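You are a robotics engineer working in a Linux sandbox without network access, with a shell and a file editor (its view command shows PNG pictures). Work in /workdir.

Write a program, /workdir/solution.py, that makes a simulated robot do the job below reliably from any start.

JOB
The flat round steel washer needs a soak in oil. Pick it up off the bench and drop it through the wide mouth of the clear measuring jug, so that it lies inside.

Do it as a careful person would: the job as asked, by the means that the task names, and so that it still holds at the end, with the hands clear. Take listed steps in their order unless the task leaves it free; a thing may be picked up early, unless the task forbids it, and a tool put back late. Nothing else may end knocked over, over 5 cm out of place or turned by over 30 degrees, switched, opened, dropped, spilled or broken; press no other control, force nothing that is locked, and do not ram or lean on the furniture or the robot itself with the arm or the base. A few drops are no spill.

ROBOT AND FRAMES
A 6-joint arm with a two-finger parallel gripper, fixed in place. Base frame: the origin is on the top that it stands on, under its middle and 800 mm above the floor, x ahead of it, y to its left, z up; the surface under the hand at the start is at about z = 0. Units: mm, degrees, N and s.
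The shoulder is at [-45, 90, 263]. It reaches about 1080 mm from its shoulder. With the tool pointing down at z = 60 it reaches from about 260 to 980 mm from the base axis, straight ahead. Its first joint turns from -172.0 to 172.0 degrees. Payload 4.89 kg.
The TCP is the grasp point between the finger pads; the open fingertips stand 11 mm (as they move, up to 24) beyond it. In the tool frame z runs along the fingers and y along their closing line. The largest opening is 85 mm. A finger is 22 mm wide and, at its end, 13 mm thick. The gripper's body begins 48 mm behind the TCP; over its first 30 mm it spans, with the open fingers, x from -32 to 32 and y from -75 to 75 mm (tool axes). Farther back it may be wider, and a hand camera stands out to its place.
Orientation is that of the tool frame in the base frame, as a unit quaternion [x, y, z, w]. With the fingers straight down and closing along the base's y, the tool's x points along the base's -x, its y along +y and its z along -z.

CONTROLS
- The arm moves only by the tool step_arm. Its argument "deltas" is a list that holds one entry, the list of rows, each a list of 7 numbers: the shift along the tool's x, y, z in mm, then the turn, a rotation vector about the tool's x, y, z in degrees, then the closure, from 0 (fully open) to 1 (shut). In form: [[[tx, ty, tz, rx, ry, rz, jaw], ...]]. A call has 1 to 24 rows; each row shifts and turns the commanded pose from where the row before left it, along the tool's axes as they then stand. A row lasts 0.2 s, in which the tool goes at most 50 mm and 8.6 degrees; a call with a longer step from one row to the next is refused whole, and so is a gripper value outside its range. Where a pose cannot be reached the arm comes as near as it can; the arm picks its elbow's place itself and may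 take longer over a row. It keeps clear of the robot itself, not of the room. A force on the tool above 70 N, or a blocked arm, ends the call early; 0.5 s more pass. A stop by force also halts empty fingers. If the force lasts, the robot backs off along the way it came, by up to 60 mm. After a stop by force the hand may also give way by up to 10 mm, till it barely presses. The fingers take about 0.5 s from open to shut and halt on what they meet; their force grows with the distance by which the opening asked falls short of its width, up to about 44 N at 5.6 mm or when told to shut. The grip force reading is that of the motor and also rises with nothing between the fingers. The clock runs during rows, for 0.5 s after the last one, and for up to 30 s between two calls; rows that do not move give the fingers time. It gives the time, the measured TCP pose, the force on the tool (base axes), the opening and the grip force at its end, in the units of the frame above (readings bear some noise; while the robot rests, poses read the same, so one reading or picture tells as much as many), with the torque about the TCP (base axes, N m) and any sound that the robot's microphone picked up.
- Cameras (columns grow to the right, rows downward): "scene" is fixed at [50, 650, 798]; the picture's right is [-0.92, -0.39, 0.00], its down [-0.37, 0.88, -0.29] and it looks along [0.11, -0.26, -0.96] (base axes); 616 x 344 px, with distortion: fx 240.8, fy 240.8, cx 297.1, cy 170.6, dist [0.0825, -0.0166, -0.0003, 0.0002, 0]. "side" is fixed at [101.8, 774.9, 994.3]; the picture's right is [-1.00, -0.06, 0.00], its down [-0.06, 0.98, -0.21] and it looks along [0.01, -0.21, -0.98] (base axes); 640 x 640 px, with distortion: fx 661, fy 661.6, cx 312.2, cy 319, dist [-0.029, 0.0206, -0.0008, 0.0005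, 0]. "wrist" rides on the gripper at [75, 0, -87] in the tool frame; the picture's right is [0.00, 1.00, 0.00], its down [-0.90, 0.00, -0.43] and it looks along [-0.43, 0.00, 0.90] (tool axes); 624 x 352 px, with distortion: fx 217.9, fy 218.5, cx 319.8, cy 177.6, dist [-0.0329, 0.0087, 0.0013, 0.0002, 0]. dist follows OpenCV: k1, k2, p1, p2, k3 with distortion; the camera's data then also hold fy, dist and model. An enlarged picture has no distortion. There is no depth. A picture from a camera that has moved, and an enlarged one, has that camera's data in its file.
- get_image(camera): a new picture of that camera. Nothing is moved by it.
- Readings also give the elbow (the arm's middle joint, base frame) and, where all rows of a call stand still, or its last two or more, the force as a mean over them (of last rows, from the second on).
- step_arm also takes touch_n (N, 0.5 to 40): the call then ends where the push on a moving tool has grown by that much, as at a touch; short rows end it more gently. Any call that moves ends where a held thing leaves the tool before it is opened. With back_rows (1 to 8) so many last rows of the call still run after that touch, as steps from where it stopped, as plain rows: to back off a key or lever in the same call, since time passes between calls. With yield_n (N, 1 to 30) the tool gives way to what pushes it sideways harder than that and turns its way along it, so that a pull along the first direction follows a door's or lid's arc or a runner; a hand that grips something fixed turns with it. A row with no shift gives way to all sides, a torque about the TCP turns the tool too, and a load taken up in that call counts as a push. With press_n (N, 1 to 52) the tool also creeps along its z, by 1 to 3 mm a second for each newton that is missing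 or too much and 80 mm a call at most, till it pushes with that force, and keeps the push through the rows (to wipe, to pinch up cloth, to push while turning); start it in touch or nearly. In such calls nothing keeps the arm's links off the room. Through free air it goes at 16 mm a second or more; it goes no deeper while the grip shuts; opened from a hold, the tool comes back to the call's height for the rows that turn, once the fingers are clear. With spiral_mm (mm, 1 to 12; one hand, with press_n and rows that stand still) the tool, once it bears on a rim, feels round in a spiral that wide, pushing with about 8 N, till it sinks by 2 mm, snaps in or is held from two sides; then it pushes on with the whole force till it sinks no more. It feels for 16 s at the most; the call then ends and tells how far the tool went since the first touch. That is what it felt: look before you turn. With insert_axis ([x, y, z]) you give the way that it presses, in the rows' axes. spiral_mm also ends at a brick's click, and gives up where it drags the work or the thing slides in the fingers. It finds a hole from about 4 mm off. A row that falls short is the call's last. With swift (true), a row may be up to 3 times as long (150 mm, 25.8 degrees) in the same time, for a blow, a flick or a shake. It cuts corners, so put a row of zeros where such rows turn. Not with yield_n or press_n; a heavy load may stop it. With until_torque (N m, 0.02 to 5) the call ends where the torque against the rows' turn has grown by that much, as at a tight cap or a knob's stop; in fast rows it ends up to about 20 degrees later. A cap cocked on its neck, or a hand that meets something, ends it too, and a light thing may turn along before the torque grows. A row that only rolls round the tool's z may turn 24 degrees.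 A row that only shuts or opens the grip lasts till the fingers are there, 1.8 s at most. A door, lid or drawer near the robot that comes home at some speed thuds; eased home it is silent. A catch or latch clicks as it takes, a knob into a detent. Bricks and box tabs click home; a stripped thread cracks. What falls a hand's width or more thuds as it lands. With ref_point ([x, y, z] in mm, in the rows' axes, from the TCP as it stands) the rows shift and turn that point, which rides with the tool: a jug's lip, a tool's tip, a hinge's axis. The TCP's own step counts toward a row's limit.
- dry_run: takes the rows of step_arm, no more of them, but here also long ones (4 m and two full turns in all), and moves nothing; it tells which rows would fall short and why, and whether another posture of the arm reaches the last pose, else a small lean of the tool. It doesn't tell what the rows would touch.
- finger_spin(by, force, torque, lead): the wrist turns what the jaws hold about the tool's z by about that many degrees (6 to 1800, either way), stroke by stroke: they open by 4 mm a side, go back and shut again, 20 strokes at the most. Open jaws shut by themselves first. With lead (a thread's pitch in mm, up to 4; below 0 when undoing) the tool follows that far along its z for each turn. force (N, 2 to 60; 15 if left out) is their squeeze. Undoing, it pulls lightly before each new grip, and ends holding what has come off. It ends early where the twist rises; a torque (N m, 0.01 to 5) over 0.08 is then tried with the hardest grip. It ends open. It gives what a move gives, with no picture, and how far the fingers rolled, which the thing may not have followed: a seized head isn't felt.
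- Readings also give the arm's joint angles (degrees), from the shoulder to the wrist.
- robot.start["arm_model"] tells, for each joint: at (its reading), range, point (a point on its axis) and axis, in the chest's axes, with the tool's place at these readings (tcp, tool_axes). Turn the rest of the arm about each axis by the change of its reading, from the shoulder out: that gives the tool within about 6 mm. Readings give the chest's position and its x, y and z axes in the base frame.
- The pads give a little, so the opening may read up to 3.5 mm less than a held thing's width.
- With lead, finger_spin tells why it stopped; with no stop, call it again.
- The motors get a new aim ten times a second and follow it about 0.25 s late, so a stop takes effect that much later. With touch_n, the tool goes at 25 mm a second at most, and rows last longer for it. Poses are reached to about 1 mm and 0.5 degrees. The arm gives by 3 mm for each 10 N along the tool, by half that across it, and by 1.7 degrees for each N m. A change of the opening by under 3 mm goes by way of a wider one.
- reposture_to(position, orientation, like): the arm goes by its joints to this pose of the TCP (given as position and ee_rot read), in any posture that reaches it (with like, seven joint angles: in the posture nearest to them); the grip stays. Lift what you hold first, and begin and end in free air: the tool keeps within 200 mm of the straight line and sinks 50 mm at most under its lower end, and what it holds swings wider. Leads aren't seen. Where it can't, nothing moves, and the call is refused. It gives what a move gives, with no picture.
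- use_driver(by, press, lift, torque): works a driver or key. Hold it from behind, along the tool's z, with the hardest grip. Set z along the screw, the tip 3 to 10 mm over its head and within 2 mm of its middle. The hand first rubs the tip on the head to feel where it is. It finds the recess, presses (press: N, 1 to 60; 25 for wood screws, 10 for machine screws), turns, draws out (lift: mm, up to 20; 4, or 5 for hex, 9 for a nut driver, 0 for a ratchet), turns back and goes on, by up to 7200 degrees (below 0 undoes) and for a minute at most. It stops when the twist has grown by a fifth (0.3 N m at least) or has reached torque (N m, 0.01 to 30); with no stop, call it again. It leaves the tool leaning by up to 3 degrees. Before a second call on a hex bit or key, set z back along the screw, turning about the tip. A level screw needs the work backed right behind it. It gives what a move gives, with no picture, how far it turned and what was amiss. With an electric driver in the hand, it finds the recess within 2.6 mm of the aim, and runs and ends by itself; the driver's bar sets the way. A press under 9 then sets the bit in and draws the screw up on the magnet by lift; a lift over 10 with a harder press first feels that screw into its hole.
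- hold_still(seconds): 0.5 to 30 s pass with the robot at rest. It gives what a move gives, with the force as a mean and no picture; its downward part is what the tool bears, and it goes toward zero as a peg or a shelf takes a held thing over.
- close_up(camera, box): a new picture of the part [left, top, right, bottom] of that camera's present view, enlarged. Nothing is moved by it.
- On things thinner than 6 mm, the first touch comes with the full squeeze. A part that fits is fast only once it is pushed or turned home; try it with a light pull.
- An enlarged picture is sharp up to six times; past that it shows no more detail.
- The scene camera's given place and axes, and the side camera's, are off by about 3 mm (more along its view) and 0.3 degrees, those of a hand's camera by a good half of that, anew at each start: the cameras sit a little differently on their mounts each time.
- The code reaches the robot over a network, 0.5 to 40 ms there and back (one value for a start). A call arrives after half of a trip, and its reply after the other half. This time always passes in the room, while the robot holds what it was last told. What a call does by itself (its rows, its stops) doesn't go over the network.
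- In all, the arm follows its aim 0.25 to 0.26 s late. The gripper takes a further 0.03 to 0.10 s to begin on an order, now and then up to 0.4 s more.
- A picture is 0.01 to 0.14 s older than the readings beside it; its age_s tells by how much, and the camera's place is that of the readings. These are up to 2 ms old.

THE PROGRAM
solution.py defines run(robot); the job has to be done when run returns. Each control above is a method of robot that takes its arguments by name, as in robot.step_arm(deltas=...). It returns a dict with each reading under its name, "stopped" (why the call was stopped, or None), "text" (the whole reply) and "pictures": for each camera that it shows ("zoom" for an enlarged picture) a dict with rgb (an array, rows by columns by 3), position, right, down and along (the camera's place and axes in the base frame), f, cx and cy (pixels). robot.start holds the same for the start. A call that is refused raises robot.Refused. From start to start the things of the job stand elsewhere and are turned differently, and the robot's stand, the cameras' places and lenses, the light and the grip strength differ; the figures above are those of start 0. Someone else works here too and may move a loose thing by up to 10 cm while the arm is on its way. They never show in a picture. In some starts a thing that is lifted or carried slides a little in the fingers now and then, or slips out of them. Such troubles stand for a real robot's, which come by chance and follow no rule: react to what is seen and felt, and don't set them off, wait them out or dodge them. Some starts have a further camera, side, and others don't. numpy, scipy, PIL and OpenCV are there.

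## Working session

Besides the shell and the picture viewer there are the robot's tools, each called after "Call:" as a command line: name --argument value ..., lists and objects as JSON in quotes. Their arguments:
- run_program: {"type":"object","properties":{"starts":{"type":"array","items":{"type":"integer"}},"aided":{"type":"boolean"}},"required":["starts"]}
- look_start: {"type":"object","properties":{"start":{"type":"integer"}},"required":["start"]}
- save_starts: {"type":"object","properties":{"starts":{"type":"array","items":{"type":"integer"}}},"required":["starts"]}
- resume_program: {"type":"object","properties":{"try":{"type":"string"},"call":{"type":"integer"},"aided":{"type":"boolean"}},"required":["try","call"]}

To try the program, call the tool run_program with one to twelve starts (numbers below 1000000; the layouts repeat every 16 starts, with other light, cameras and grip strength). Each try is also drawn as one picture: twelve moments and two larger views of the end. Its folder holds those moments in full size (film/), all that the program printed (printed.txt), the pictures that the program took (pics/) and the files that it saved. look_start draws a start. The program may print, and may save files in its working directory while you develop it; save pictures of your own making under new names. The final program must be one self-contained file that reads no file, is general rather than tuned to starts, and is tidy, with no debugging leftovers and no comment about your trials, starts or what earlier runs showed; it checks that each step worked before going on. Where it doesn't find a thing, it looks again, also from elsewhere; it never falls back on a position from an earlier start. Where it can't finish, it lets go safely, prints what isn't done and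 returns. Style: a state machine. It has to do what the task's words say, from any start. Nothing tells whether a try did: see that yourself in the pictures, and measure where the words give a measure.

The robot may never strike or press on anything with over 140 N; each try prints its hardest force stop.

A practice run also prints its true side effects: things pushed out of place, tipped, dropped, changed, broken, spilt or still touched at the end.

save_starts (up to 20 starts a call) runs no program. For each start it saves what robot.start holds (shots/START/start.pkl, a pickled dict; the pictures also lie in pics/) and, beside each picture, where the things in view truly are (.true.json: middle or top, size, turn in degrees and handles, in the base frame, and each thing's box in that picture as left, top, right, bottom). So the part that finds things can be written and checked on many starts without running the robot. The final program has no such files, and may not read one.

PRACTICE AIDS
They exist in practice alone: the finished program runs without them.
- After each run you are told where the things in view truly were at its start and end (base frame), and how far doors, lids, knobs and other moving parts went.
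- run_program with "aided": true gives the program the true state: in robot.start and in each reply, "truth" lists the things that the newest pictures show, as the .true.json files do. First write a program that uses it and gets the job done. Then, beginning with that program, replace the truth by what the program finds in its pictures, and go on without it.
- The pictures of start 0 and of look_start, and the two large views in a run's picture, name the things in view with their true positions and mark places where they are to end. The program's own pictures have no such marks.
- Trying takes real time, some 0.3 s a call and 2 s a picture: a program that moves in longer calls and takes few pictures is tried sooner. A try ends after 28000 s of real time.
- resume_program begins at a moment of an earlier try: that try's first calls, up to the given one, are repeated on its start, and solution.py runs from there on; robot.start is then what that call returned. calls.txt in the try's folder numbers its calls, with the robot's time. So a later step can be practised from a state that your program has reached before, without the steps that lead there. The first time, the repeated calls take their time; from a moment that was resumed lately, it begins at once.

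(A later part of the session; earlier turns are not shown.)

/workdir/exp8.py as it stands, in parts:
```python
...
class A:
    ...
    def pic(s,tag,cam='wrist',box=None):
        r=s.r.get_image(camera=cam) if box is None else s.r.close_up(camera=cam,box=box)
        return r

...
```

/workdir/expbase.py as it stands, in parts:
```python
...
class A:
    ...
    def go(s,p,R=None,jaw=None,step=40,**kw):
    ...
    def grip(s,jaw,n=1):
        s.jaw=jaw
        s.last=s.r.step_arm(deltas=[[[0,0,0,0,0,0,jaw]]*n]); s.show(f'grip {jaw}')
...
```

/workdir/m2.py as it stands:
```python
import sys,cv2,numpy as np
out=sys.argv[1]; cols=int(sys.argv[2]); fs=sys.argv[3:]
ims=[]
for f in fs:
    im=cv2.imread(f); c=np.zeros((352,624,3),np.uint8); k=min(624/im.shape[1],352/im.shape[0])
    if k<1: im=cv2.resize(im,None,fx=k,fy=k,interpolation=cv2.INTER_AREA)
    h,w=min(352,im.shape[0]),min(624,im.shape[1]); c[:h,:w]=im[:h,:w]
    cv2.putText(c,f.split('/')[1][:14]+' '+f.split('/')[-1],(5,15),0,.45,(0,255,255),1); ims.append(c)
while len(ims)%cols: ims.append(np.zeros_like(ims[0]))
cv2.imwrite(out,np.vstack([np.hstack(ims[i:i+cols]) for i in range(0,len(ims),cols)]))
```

View /workdir/v/a.png

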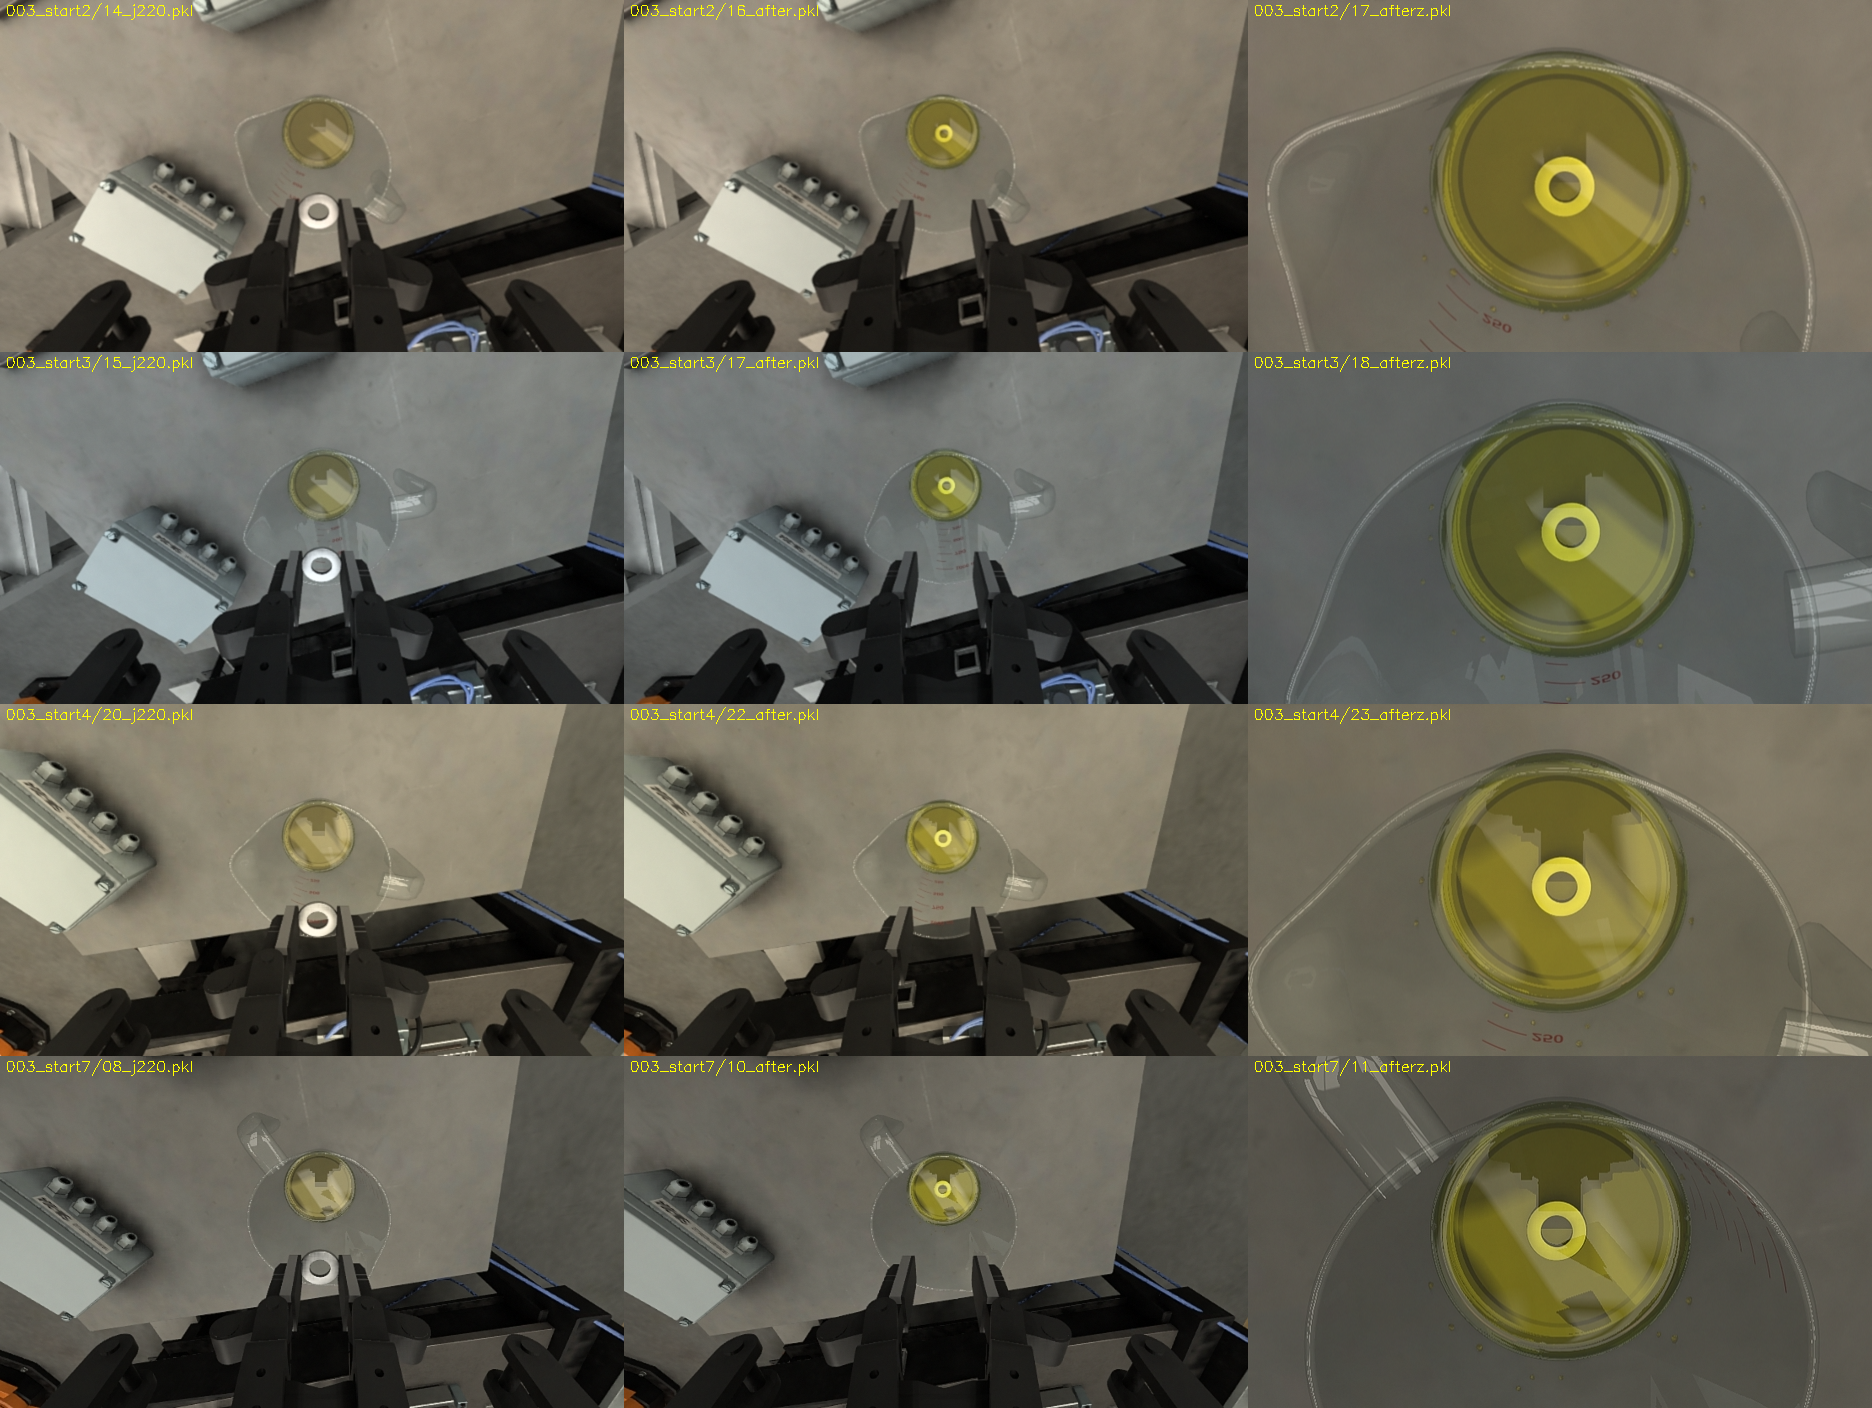

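```bash
cd /workdir && cat > geo.py <<'E'
import numpy as np, cv2, pickle, glob, json
def project(pic, P):
    d = np.asarray(P, float) - np.asarray(pic['position'])
    z = d @ np.asarray(pic['along'])
    zz = np.where(z > 1, z, np.nan)
    x, y = d @ np.asarray(pic['right']) / zz, d @ np.asarray(pic['down']) / zz
    r2 = x*x + y*y
    if pic.get('dist') is not None:
        k1, k2, p1, p2, k3 = pic['dist']
        k = 1 + r2*(k1 + r2*(k2 + r2*k3))
        x, y = x*k + 2*p1*x*y + p2*(r2+2*x*x), y*k + p1*(r2+2*y*y) + 2*p2*x*y
    bad = ~(r2 < 3.6)
    u = np.where(bad, -1e4, pic['cx'] + pic['f']*x)
    v = np.where(bad, -1e4, pic['cy'] + pic.get('fy', pic['f'])*y)
    return u, v
def plan(pic, c, half, mm, z):
    a = np.arange(-half, half+mm/2, mm)
    X, Y = np.meshgrid(c[0]+a, c[1]+a)
    u, v = project(pic, np.dstack([X, Y, np.full_like(X, z)]))
    return cv2.remap(pic['rgb'], u.astype(np.float32), v.astype(np.float32), cv2.INTER_CUBIC)
def load(pat):
    for f in sorted(glob.glob(pat)):
        r = pickle.load(open(f,'rb'))
        T = {t['name']: t for t in r.get('truth', [])}
        for k,p in r['pictures'].items():
            yield f, k, p, T
E
python3 - <<'E'
from geo import *
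rows=[]
for s in range(12):
    row=[]
    for t in ['survey','w330','w200','w200z','w60','touch','lift']:
        f,k,p,T=next(load(f'runs/003_start{s}/*_{t}.pkl'))
        if 'washer' in T:
            w=T['washer']['centre']; im=plan(p,w,32,.5,w[2]+1.2)
        else: im=np.zeros((129,129,3),np.uint8)
        row.append(im)
    r=pickle.load(open(f'shots/{s}/start.pkl','rb'))
    T={t['name']:t for t in json.load(open(f'shots/{s}/pics/000_side.true.json'))['things']}
    for k in ['side','scene','wrist']:
        row.append(plan(r['pictures'][k],T['washer']['centre'],32,.5,2.5))
    rows.append(np.vstack(row))
cv2.imwrite('v/a.png',np.hstack(rows)[:,:,::-1])
print({k:v for k,v in p.items() if k!='rgb'})
print(r.keys())
E
```

```text
{'position': array([ 88.7, 448.6, 122.2]), 'right': array([-0.9805,  0.1966, -0.0041]), 'down': array([0.1758, 0.8851, 0.4307]), 'along': array([ 0.0884,  0.4216, -0.9025]), 'f': 217.9, 'cx': 319.8, 'cy': 177.6, 'fy': 218.5, 'dist': array([-0.0329,  0.0087,  0.0013,  0.0002,  0.    ]), 'model': 'radial', 'age_s': 0.033}
dict_keys(['stopped', 'text', 'time_s', 'position', 'ee_rot', 'contact_force', 'moment', 'grip_width', 'grip_force', 'joint angles', 'elbow', 'chest position', 'chest axes', 'pictures', 'arm_model'])
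```

View /workdir/v/a.png

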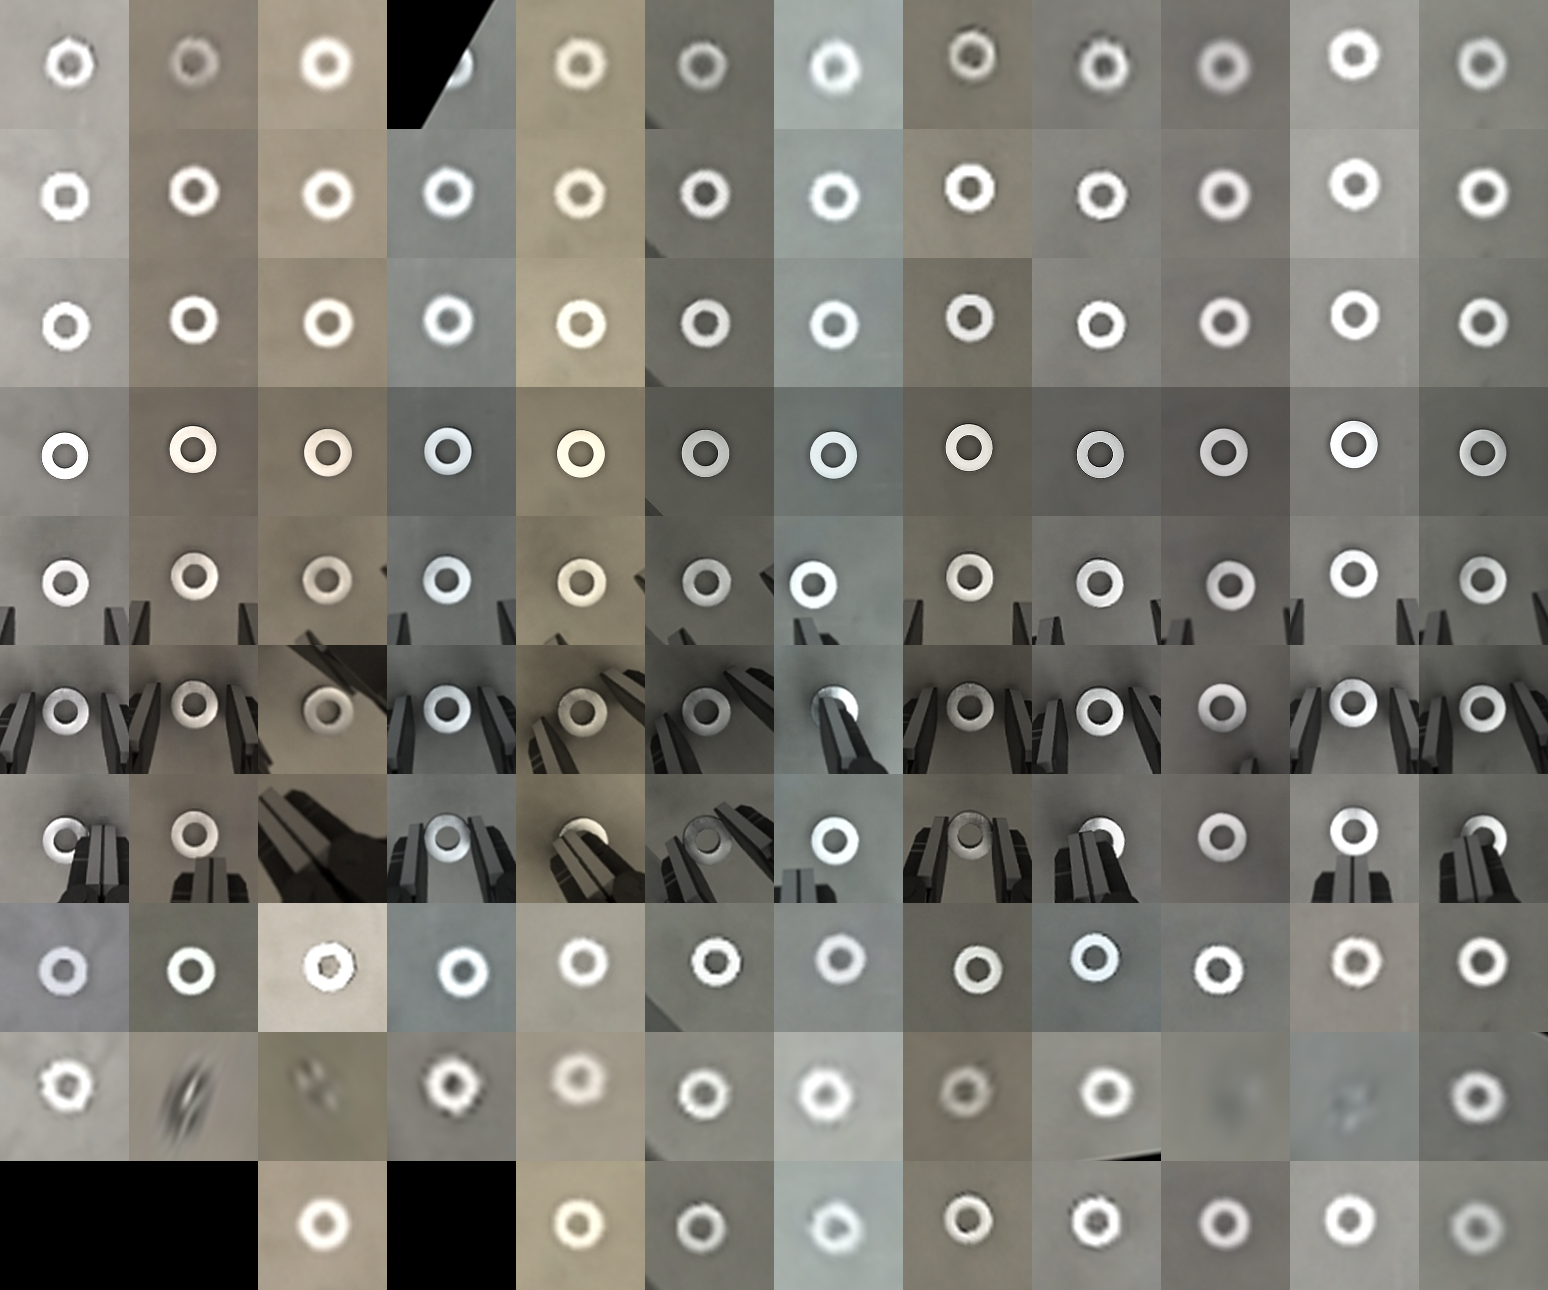

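```bash
cd /workdir && cat > det.py <<'E'
import numpy as np, cv2
from geo import project, load
class Plan:
    def __init__(s, pic, centre, half, mm, z):
        a = np.arange(-half, half + mm/2, mm)
        s.origin, s.mm = np.asarray(centre[:2], float) - half, mm
        X, Y = np.meshgrid(centre[0] + a, centre[1] + a)
        u, v = project(pic, np.dstack([X, Y, np.full_like(X, z)]))
        h, w = pic['rgb'].shape[:2]
        s.seen = (u >= 0) & (u <= w-1) & (v >= 0) & (v <= h-1)
        rgb = pic['rgb'].astype(np.float32)
        px = np.linalg.norm(np.array([*centre[:2], z]) - pic['position']) / pic['f']
        if mm > 1.5*px: rgb = cv2.GaussianBlur(rgb, (0,0), .4*mm/px)
        s.rgb = cv2.remap(rgb, u.astype(np.float32), v.astype(np.float32), cv2.INTER_LINEAR, borderMode=cv2.BORDER_REPLICATE)
    def match(s, img, inner, outer, margin, floor, blur):
        n = int(round((outer+margin)/s.mm))
        r = np.hypot(*np.mgrid[-n:n+1, -n:n+1]) * s.mm
        step = lambda x: .5 + .5*np.tanh(x/blur)
        t = step(outer - r) * (step(r - inner) if inner else 1)
        w = (r <= outer+margin).astype(float); w /= w.sum()
        t = t - (t*w).sum(); t /= np.sqrt((t*t*w).sum())
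        f = lambda a, k: cv2.filter2D(a.astype(np.float64), -1, k)
        var = np.maximum(f(img*img, w) - f(img, w)**2, 0)
        sc = f(img, t*w) / np.sqrt(var + floor**2)
        sc[f(s.seen, w) < .9] = 0
        return sc
    def peaks(s, sc, least, apart, n=5):
        sc = sc.copy(); out = []
        while len(out) < n:
            i, j = np.unravel_index(np.argmax(sc), sc.shape)
            if sc[i, j] < least: break
            out.append((sc[i, j], s.origin + s.mm*np.array([j, i])))
            cv2.circle(sc, (int(j), int(i)), int(apart/s.mm), 0, -1)
        return out
def rings(pic, c, half, mm, z=2.5):
    p = Plan(pic, c, half, mm, z)
    g = np.log(p.rgb.mean(2) + 10)
    px = np.linalg.norm(np.array([*c[:2], z]) - pic['position']) / pic['f']
    return p.peaks(p.match(g, 6.3, 12, 5, .02, max(.6, min(px, 2.5))), .3, 15)
def discs(pic, c, half, mm, z=9):
    p = Plan(pic, c, half, mm, z)
    l = np.log(p.rgb + 10); y = np.minimum(l[..., 0] + .05, l[..., 1]) - l[..., 2]
    y = (l[...,0]+l[...,1])/2 - l[...,2]
    return p.peaks(p.match(y, 0, 47, 16, .03, 3), .3, 60)
def jugaxis(T):
    j = T['measuring jug']; a = np.radians(j['yaw'])
    return np.array(j['centre'][:2]) - 14*np.array([np.cos(a), np.sin(a)])
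E
cat > t1.py <<'E'
from det import *
import pickle,json,time
def rep(res,w,tol):
    tr=[(s,p) for s,p in res if np.linalg.norm(p-w[:2])<tol]; fa=[s for s,p in res if np.linalg.norm(p-w[:2])>=tol]
    return ('%.2f(%2.0f)'%(tr[0][0],np.linalg.norm(tr[0][1]-w[:2])) if tr else ' --     ')+'/%.2f'%max(fa+[0])
for s in range(16):
    r=pickle.load(open(f'shots/{s}/start.pkl','rb'))
    T={t['name']:t for t in json.load(open(f'shots/{s}/pics/000_side.true.json'))['things']}
    w=np.array(T['washer']['centre']); J=jugaxis(T)
    P=[r['pictures'][k] for k in ['side','scene','wrist']]
    if s<12: P+=[next(load(f'runs/003_start{s}/*_{t}.pkl'))[2] for t in ['survey']]
    print(s,'W',*[rep(rings(p,(0,0),1000,1.5),w,15) for p in P],' J',*[rep(discs(p,(0,0),1050,4),J,25) for p in P])
E
time python3 t1.py
```

```text
0 W 0.95( 2)/0.55 0.94( 6)/0.56  --     /0.54 0.91( 3)/0.53  J 0.97( 3)/0.35 0.89( 8)/0.48 0.83( 3)/0.41  --     /0.54
1 W 0.95( 2)/0.44  --     /0.55  --     /0.58 0.90( 1)/0.52  J 0.94( 2)/0.00 0.68( 5)/0.41 0.54(11)/0.37 0.47( 8)/0.51
2 W 0.81( 4)/0.50  --     /0.58 0.97( 1)/0.54 0.97( 2)/0.52  J 0.90( 0)/0.34 0.83( 6)/0.75 0.80( 4)/0.53 0.85( 0)/0.83
3 W 0.98( 6)/0.60 0.93( 6)/0.62  --     /0.60  --     /0.64  J 0.94(13)/0.53 0.92( 6)/0.59  --     /0.51 0.81( 2)/0.50
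4 W 0.97( 3)/0.52 0.95( 9)/0.62 0.95( 0)/0.56 0.97( 0)/0.57  J 0.90( 1)/0.64 0.80(14)/0.80 0.77( 6)/0.47 0.67( 8)/0.64
5 W 0.92( 4)/0.50 0.96( 2)/0.59 0.95( 4)/0.56 0.96( 4)/0.54  J 0.94( 4)/0.34  --     /0.56 0.57(25)/0.55 0.83( 5)/0.77
6 W 0.95( 4)/0.53 0.95( 7)/0.59 0.94( 1)/0.52 0.93( 1)/0.49  J 0.87( 2)/0.38 0.81( 4)/0.50  --     /0.63 0.88( 3)/0.47
7 W 0.95( 5)/0.56 0.94( 3)/0.61 0.91( 3)/0.60 0.94( 5)/0.58  J 0.93( 9)/0.38 0.78( 8)/0.61 0.86( 1)/0.57 0.88( 1)/0.41
8 W 0.90( 6)/0.49 0.95( 5)/0.62 0.95( 1)/0.52 0.94( 5)/0.59  J 0.85( 9)/0.34 0.91( 3)/0.55 0.84( 6)/0.56 0.86( 6)/0.37
9 W 0.92( 4)/0.54  --     /0.56 0.97( 1)/0.58 0.96( 1)/0.56  J 0.97( 2)/0.44  --     /0.70 0.83( 3)/0.45 0.87( 3)/0.52
10 W 0.96( 3)/0.54  --     /0.56 0.96( 4)/0.56 0.97( 4)/0.58  J 0.91( 5)/0.43 0.76( 9)/0.58 0.78( 7)/0.53 0.84( 7)/0.46
11 W 0.95( 4)/0.52 0.96( 3)/0.53 0.96( 3)/0.51 0.95( 2)/0.56  J 0.91( 4)/0.47 0.79(13)/0.53  --     /0.44 0.88( 4)/0.51
12 W 0.95( 2)/0.53 0.61( 5)/0.54 0.91( 2)/0.52  J 0.91( 2)/0.37  --     /0.82  --     /0.41
13 W 0.96( 6)/0.54 0.96( 0)/0.60 0.97( 3)/0.62  J 0.96( 6)/0.37 0.86( 3)/0.48 0.88( 2)/0.44
14 W 0.97( 6)/0.50 0.96( 2)/0.53 0.96( 2)/0.54  J 0.94( 4)/0.00 0.91( 6)/0.55 0.82( 2)/0.47
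15 W 0.91( 0)/0.49  --     /0.59 0.94( 3)/0.57  J 0.90( 3)/0.33 0.77(22)/0.68 0.92( 4)/0.47
real	1m1.260s
user	0m51.246s
sys	0m10.804s
```

```bash
cd /workdir && cat > t2.py <<'E'
from det import *
import pickle,json,time
ims=[];tr=[]
for s in range(16):
    r=pickle.load(open(f'shots/{s}/start.pkl','rb'))
    T={t['name']:t for t in json.load(open(f'shots/{s}/pics/000_side.true.json'))['things']}
    J=jugaxis(T)
    P=[r['pictures'][k] for k in ['side','scene','wrist']]
    if s<12: P+=[next(load(f'runs/003_start{s}/*_{t}.pkl'))[2] for t in ['survey']]
    for k,p in enumerate(P):
        for sc,c in discs(p,(0,0),1050,4):
            t=np.linalg.norm(c-J)<25
            if (not t and sc>.6) or (t and k>=2):
                im=Plan(p,c,120,1.5,9).rgb.astype(np.uint8).copy()
                cv2.putText(im,f'{s} {k} {sc:.2f}',(2,12),0,.4,(255,0,0),1);cv2.putText(im,f'{c[0]:.0f},{c[1]:.0f}',(2,155),0,.4,(255,0,0),1)
                (tr if t else ims).append(im)
ims+=tr
while len(ims)%10: ims.append(ims[0]*0)
cv2.imwrite('v/a.png',np.vstack([np.hstack(ims[i:i+10]) for i in range(0,len(ims),10)])[:,:,::-1])
E
python3 t2.py
```

```text
(no output)
```

View /workdir/v/a.png

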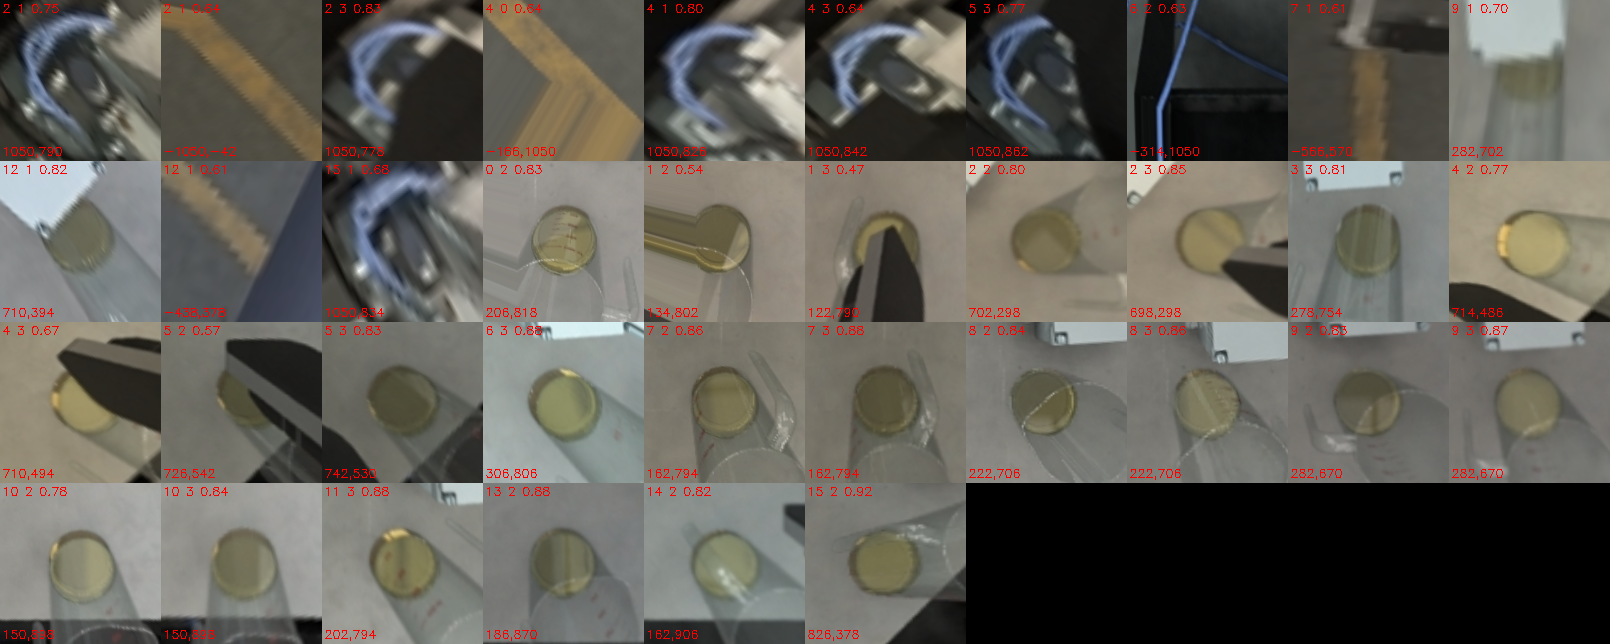

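```bash
cd /workdir && tail -8 runs/010_start0/calls.txt | cut -c1-260; cat runs/010_start0/log.txt | tail -4; echo; tail -6 runs/010_start22/calls.txt | cut -c1-260; tail -3 runs/010_start22/log.txt; ls runs/010_start0 runs/010_start0/film runs/010_start22/pics | tail -32; cp solution.py exp9.py
cat > solution.py <<'E'
import numpy as np, sys
from scipy.spatial.transform import Rotation as Rot
def down(yaw):
    c,s=np.cos(np.radians(yaw)),np.sin(np.radians(yaw))
    return Rot.from_matrix(np.array([[-c,-s,0],[-s,c,0],[0,0,-1.]]))
def run(robot):
    s=robot.start; p0=np.array(s['position']); R0=Rot.from_quat(s['ee_rot']); u=p0[:2]/np.linalg.norm(p0[:2])
    def ask(r,z):
        d=R0.inv().apply(np.array([*(u*r),z])-p0)
        return robot.dry_run(deltas=[[[*map(float,d),0,0,0,0]]])
    print(ask(600,200)); print(ask(1000,200))
    good=ask(600,200)['text']
    for z in [23,60,140,185,230,260,330,420]:
        lo,hi=600,1050
        for i in range(7):
            m=(lo+hi)/2
            if 'short' in ask(m,z)['text'] and ask(m,z)['text'][:25]!=good[:25]: hi=m
            else: lo=m
        print(z,lo)
E
```

```text
108 170.4 s step_arm
109 174.0 s step_arm
110 175.3 s step_arm
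111 176.8 s hold_still
112 176.8 s get_image
113 177.6 s step_arm
114 177.6 s get_image
115 177.6 s get_image
leg 6 z190 off [-11.  -0.] tilt 0 thud
kept
leg 0 z57 off [ 1. -0.] tilt 0 None
gone [ 34. 751.  55.]

104 162.2 s step_arm
105 163.9 s step_arm
106 165.4 s step_arm
107 166.5 s step_arm
108 167.2 s step_arm
109 167.3 s get_image
leg 0 z57 off [57. 14.] tilt 0 None
leg 2 z189 off [-8. 10.] tilt 180 thud
kept
000_side.json
000_side.png
000_wrist.json
000_wrist.png
003_wrist.json
003_wrist.png
013_wrist.json
013_wrist.png
016_wrist.json
016_wrist.png
024_wrist.json
024_wrist.png
026_wrist.json
026_wrist.png
056_wrist.json
056_wrist.png
058_wrist.json
058_wrist.png
070_wrist.json
070_wrist.png
072_wrist.json
072_wrist.png
081_wrist.json
081_wrist.png
083_wrist.json
083_wrist.png
094_wrist.json
094_wrist.png
096_wrist.json
096_wrist.png
133_wrist.json
133_wrist.png
```

Call:
run_program --starts '[14]' --aided true

```text
start 14: the program ran to its end; ended at 3 s after 82 calls; force stops 0; side effects: none; picture: runs/011_start14/film.png
truly, at the start (base frame, mm): washer middle [17.0, 536.0, 1.0], turned -84.0 degrees; measuring jug middle [151.0, 895.0, 73.0], turned -134.0 degrees; lid thumb screw middle [165.0, 605.0, 69.0], turned -94.0 degrees; lid thumb screw middle [154.0, 443.0, 69.0], turned -94.0 degrees; module lid middle [215.0, 520.0, 70.0], turned -94.0 degrees; bolt middle [-134.0, 500.0, 9.0], turned -90.0 degrees; lid thumb screw middle [277.0, 597.0, 69.0], turned -94.0 degrees
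truly, at the end (base frame, mm): washer middle [17.0, 536.0, 1.0], turned -84.0 degrees; measuring jug middle [151.0, 895.0, 73.0], turned -134.0 degrees; lid thumb screw middle [165.0, 605.0, 69.0], turned -94.0 degrees; lid thumb screw middle [154.0, 443.0, 69.0], turned -94.0 degrees; module lid middle [215.0, 520.0, 70.0], turned -94.0 degrees; bolt middle [-134.0, 500.0, 9.0], turned -90.0 degrees; lid thumb screw middle [277.0, 597.0, 69.0], turned -94.0 degrees
washer', 'centre': [17.0, 536.0, 1.0], 'size': [24.0, 24.0, 3.0], 'yaw': -84.0, 'tilt': 0, 'foot_top_z': [0.0, 3.0]}, {'name': 'measuring jug', 'centre': [151.0, 895.0, 73.0], 'size': [173.0, 120.0, 145.0], 'yaw': -134.0, 'tilt': 0, 'foot_top_z': [0.0, 145.0], 'handles': [[95.0, 838.0, 80.0]]}, {'name': 'lid thumb screw', 'centre': [165.0, 605.0, 69.0], 'size': [12.0, 12.0, 27.0], 'yaw': -94.0, 'tilt': 0, 'foot_top_z': [56.0, 83.0]}, {'name': 'lid thumb screw', 'centre': [154.0, 443.0, 69.0], 'size': [12.0, 12.0, 27.0], 'yaw': -94.0, 'tilt': 0, 'foot_top_z': [56.0, 83.0]}, {'name': 'module lid', 'centre': [215.0, 520.0, 70.0], 'size': [180.0, 130.0, 20.0], 'yaw': -94.0, 'tilt': 0, 'foot_top_z': [60.0, 80.0]}, {'name': 'bolt', 'centre': [-134.0, 500.0, 9.0], 'size': [58.0, 20.0, 17.0], 'yaw': -90.0, 'tilt': 0, 'foot_top_z': [0.0, 17.0]}, {'name': 'lid thumb screw', 'centre': [277.0, 597.0, 69.0], 'size': [12.0, 12.0, 27.0], 'yaw': -94.0, 'tilt': 0, 'foot_top_z': [56.0, 83.0]}], 'pictures': {}}
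{'stopped': None, 'text': 'would fall short: row 1 (row 1: joint 3 at its end (1 is at the shoulder); short by 123.0 mm and 0.0 degrees; no clear posture reaches the last pose from here)', 'would fall short': 'row 1 (row 1: joint 3 at its end (1 is at the shoulder); short by 123.0 mm and 0.0 degrees; no clear posture reaches the last pose from here)', 'truth': [{'name': 'washer', 'centre': [17.0, 536.0, 1.0], 'size': [24.0, 24.0, 3.0], 'yaw': -84.0, 'tilt': 0, 'foot_top_z': [0.0, 3.0]}, {'name': 'measuring jug', 'centre': [151.0, 895.0, 73.0], 'size': [173.0, 120.0, 145.0], 'yaw': -134.0, 'tilt': 0, 'foot_top_z': [0.0, 145.0], 'handles': [[95.0, 838.0, 80.0]]}, {'name': 'lid thumb screw', 'centre': [165.0, 605.0, 69.0], 'size': [12.0, 12.0, 27.0], 'yaw': -94.0, 'tilt': 0, 'foot_top_z': [56.0, 83.0]}, {'name': 'lid thumb screw', 'centre': [154.0, 443.0, 69.0], 'size': [12.0, 12.0, 27.0], 'yaw': -94.0, 'tilt': 0, 'foot_top_z': [56.0, 83.0]}, {'name': 'module lid', 'centre': [215.0, 520.0, 70.0], 'size': [180.0, 130.0, 20.0], 'yaw': -94.0, 'tilt': 0, 'foot_top_z': [60.0, 80.0]}, {'name': 'bolt', 'centre': [-134.0, 500.0, 9.0], 'size': [58.0, 20.0, 17.0], 'yaw': -90.0, 'tilt': 0, 'foot_top_z': [0.0, 17.0]}, {'name': 'lid thumb screw', 'centre': [277.0, 597.0, 69.0], 'size': [12.0, 12.0, 27.0], 'yaw': -94.0, 'tilt': 0, 'foot_top_z': [56.0, 83.0]}], 'pictures': {}}
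23 923.4375
60 923.4375
140 919.921875
185 909.375
230 898.828125
260 888.28125
330 863.671875
420 821.484375
```

```bash
cd /workdir && python3 m2.py v/a.png 2 runs/010_start22/pics/133_wrist.png $(ls runs/010_start0/pics/*wrist.png | tail -1) $(ls runs/010_start22/film/* | tail -2); ls runs/010_start22/film/; ls runs/010_start22/pics/*.png | tail -5
```

```text
00_0s.png
01_12s.png
02_30s.png
03_45s.png
04_57s.png
05_68s.png
06_85s.png
07_98s.png
08_113s.png
09_129s.png
10_152s.png
11_167s.png
runs/010_start22/pics/081_wrist.png
runs/010_start22/pics/083_wrist.png
runs/010_start22/pics/094_wrist.png
runs/010_start22/pics/096_wrist.png
runs/010_start22/pics/133_wrist.png
```

View /workdir/v/a.png

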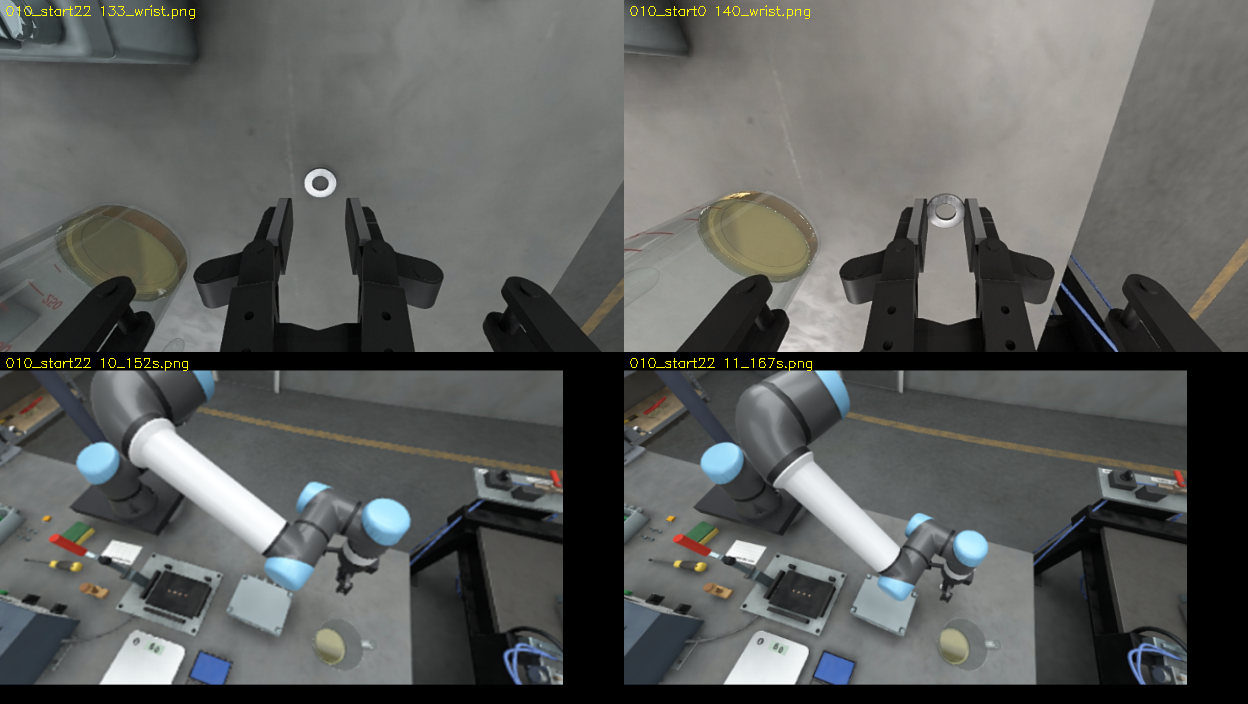

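```bash
cd /workdir && cat > t3.py <<'E'
from det import *
from scipy import ndimage
import sys
def edges(pic):
    l=np.log(cv2.GaussianBlur(pic['rgb'].astype(np.float32),(0,0),1.0)+25)
    g=np.hypot(cv2.Sobel(l,-1,1,0),cv2.Sobel(l,-1,0,1)).max(2)/8
    return g
ims=[]
for s in range(12):
    try: L=[list(load(f'runs/003_start{s}/*_{t}.pkl'))[0] for t in ['w330','j220']]
    except IndexError: L=[list(load(f'runs/003_start{s}/*_{t}.pkl'))[0] for t in ['w330','w200']]
    for f,k,p,T in L:
        g=edges(p); im=p['rgb'].copy(); im[g>.008]=(0,255,0); im[g>.014]=(255,0,0)
        ims.append(cv2.resize(im,None,fx=.75,fy=.75,interpolation=cv2.INTER_AREA))
cv2.imwrite('v/a.png',np.vstack([np.hstack(ims[i:i+4]) for i in range(0,len(ims),4)])[:,:,::-1])
E
python3 t3.py
```

```text
(no output)
```

View /workdir/v/a.png

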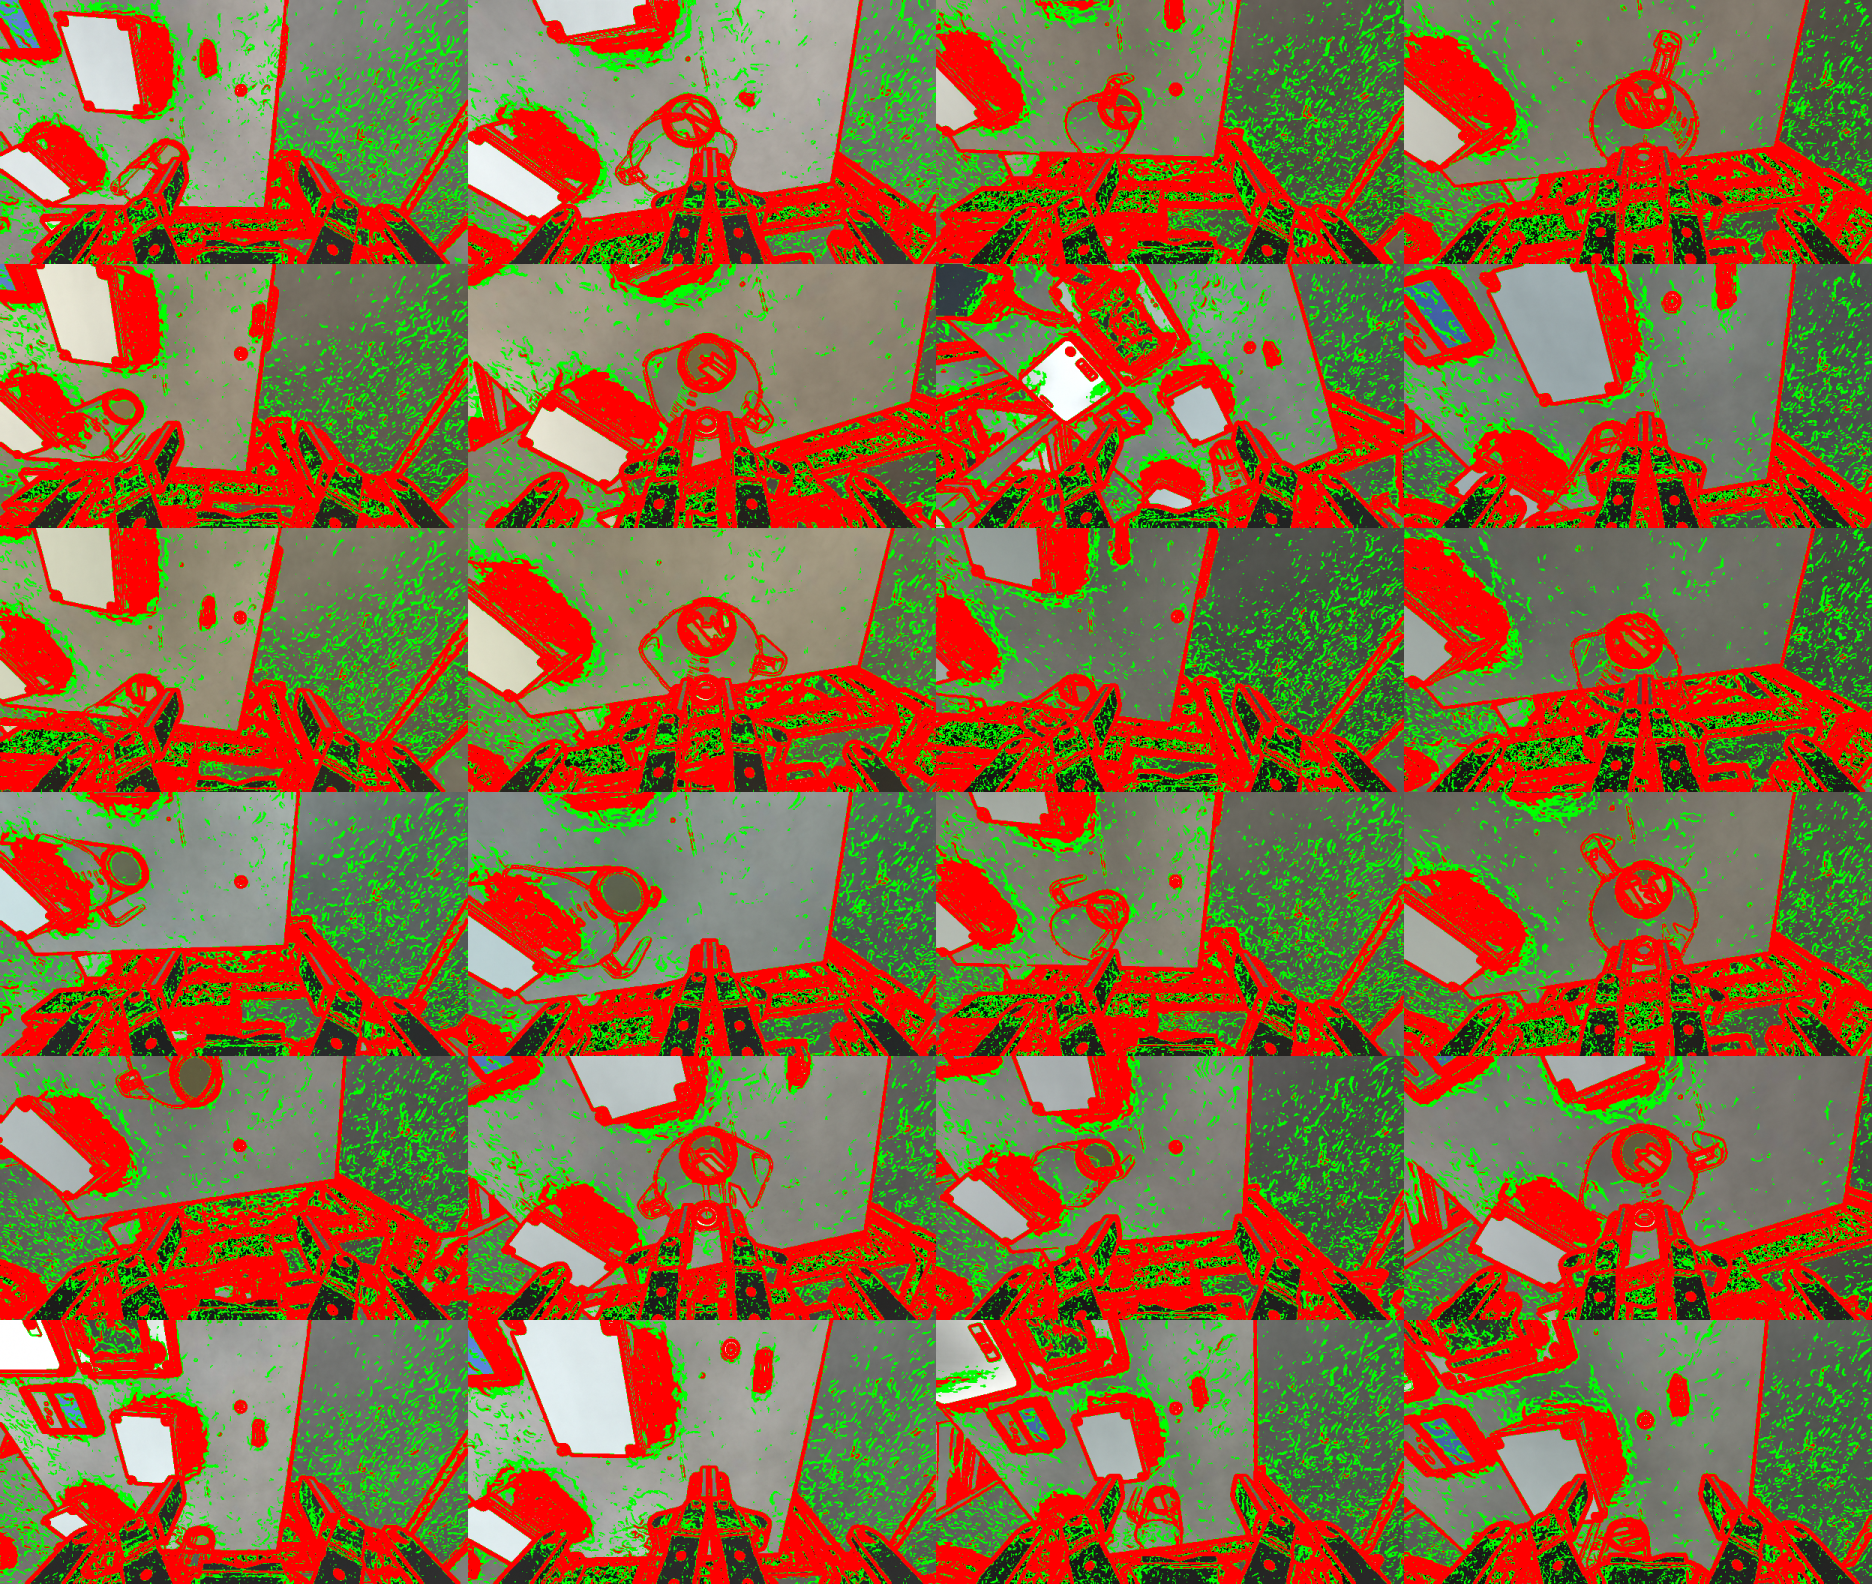

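```bash
cd /workdir
cat expbase.py > solution.py && cat >> solution.py <<'E'
def run(robot):
    a=A(robot); log=open('log.txt','w')
    def W():
        for i in range(3):
            T={t['name']:t for t in a.pic('x')['truth']}
            if 'washer' in T: return np.array(T['washer']['centre']),T['washer']['tilt']
            a.go(np.array(a.last['position'])+[0,0,30])
    J=lambda w:1-w/85.2
    T={t['name']:t for t in robot.start['truth']}
    w=np.array(T['washer']['centre']); az=np.degrees(np.arctan2(w[1],w[0])); R0=down(az)
    a.go(np.array([w[0],w[1],330]),R0,jaw=J(36)); a.go(np.array([w[0],w[1],100]),R0)
    u=-np.array([np.cos(np.radians(az)),np.sin(np.radians(az)),0]); w,_=W(); w0=w.copy()
    trials=[('pinch',25,o) for o in(-4,-2,0,2,4,6)]+[('pinch',12,o) for o in(-2,2,6)]+[('press',25,o) for o in (9,0,-9)]+[('press',12,o) for o in (9,0)]
    for kind,th,off in trials:
        R=Rot.from_rotvec(np.radians(th)*np.array([-u[1],u[0],0]))*R0
        corner=np.array([w[0],w[1],0])+off*u
        tcp=corner-R.apply([11,0,24]); z=R.apply([0,0,1])
        a.go(tcp+[0,0,40],R,jaw=J(34) if kind=='pinch' else 1); a.go(tcp+[0,0,9],R); a.go(tcp+[0,0,8],R)
        a.go(tcp-[0,0,6],R,step=1.5,touch_n=3 if kind=='pinch' else 5)
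        pt=np.array(a.last['position']); dz=pt[2]-tcp[2]
        if kind=='pinch':
            a.last=robot.step_arm(deltas=[[[0,0,0.0,0,0,0,J(x)] for x in np.linspace(28,20.5,12)]]); a.jaw=J(20.5)
        g=(a.last['grip_width'],a.last['grip_force']); f=a.last['contact_force']
        sgn=1 if (w-w0)@u<15 else -1
        p=np.array(a.last['position'])
        a.go(p+sgn*40*u+[0,0,1.5 if kind=='pinch' else -2],R,step=5)
        g2=(a.last['grip_width'],a.last['grip_force']); f2=a.last['contact_force']
        if kind=='pinch': a.grip(J(34))
        a.go(np.array(a.last['position'])+[0,0,50],R)
        w2,t=W()
        print(kind,th,off,'dz%.1f'%dz,g,g2,f,f2,'moved',np.round(sgn*(w2-w)@u),np.round(np.cross(w2-w,u)[2]),w2[2],t,file=log,flush=True); w=w2
E
```

```text
(no output)
```

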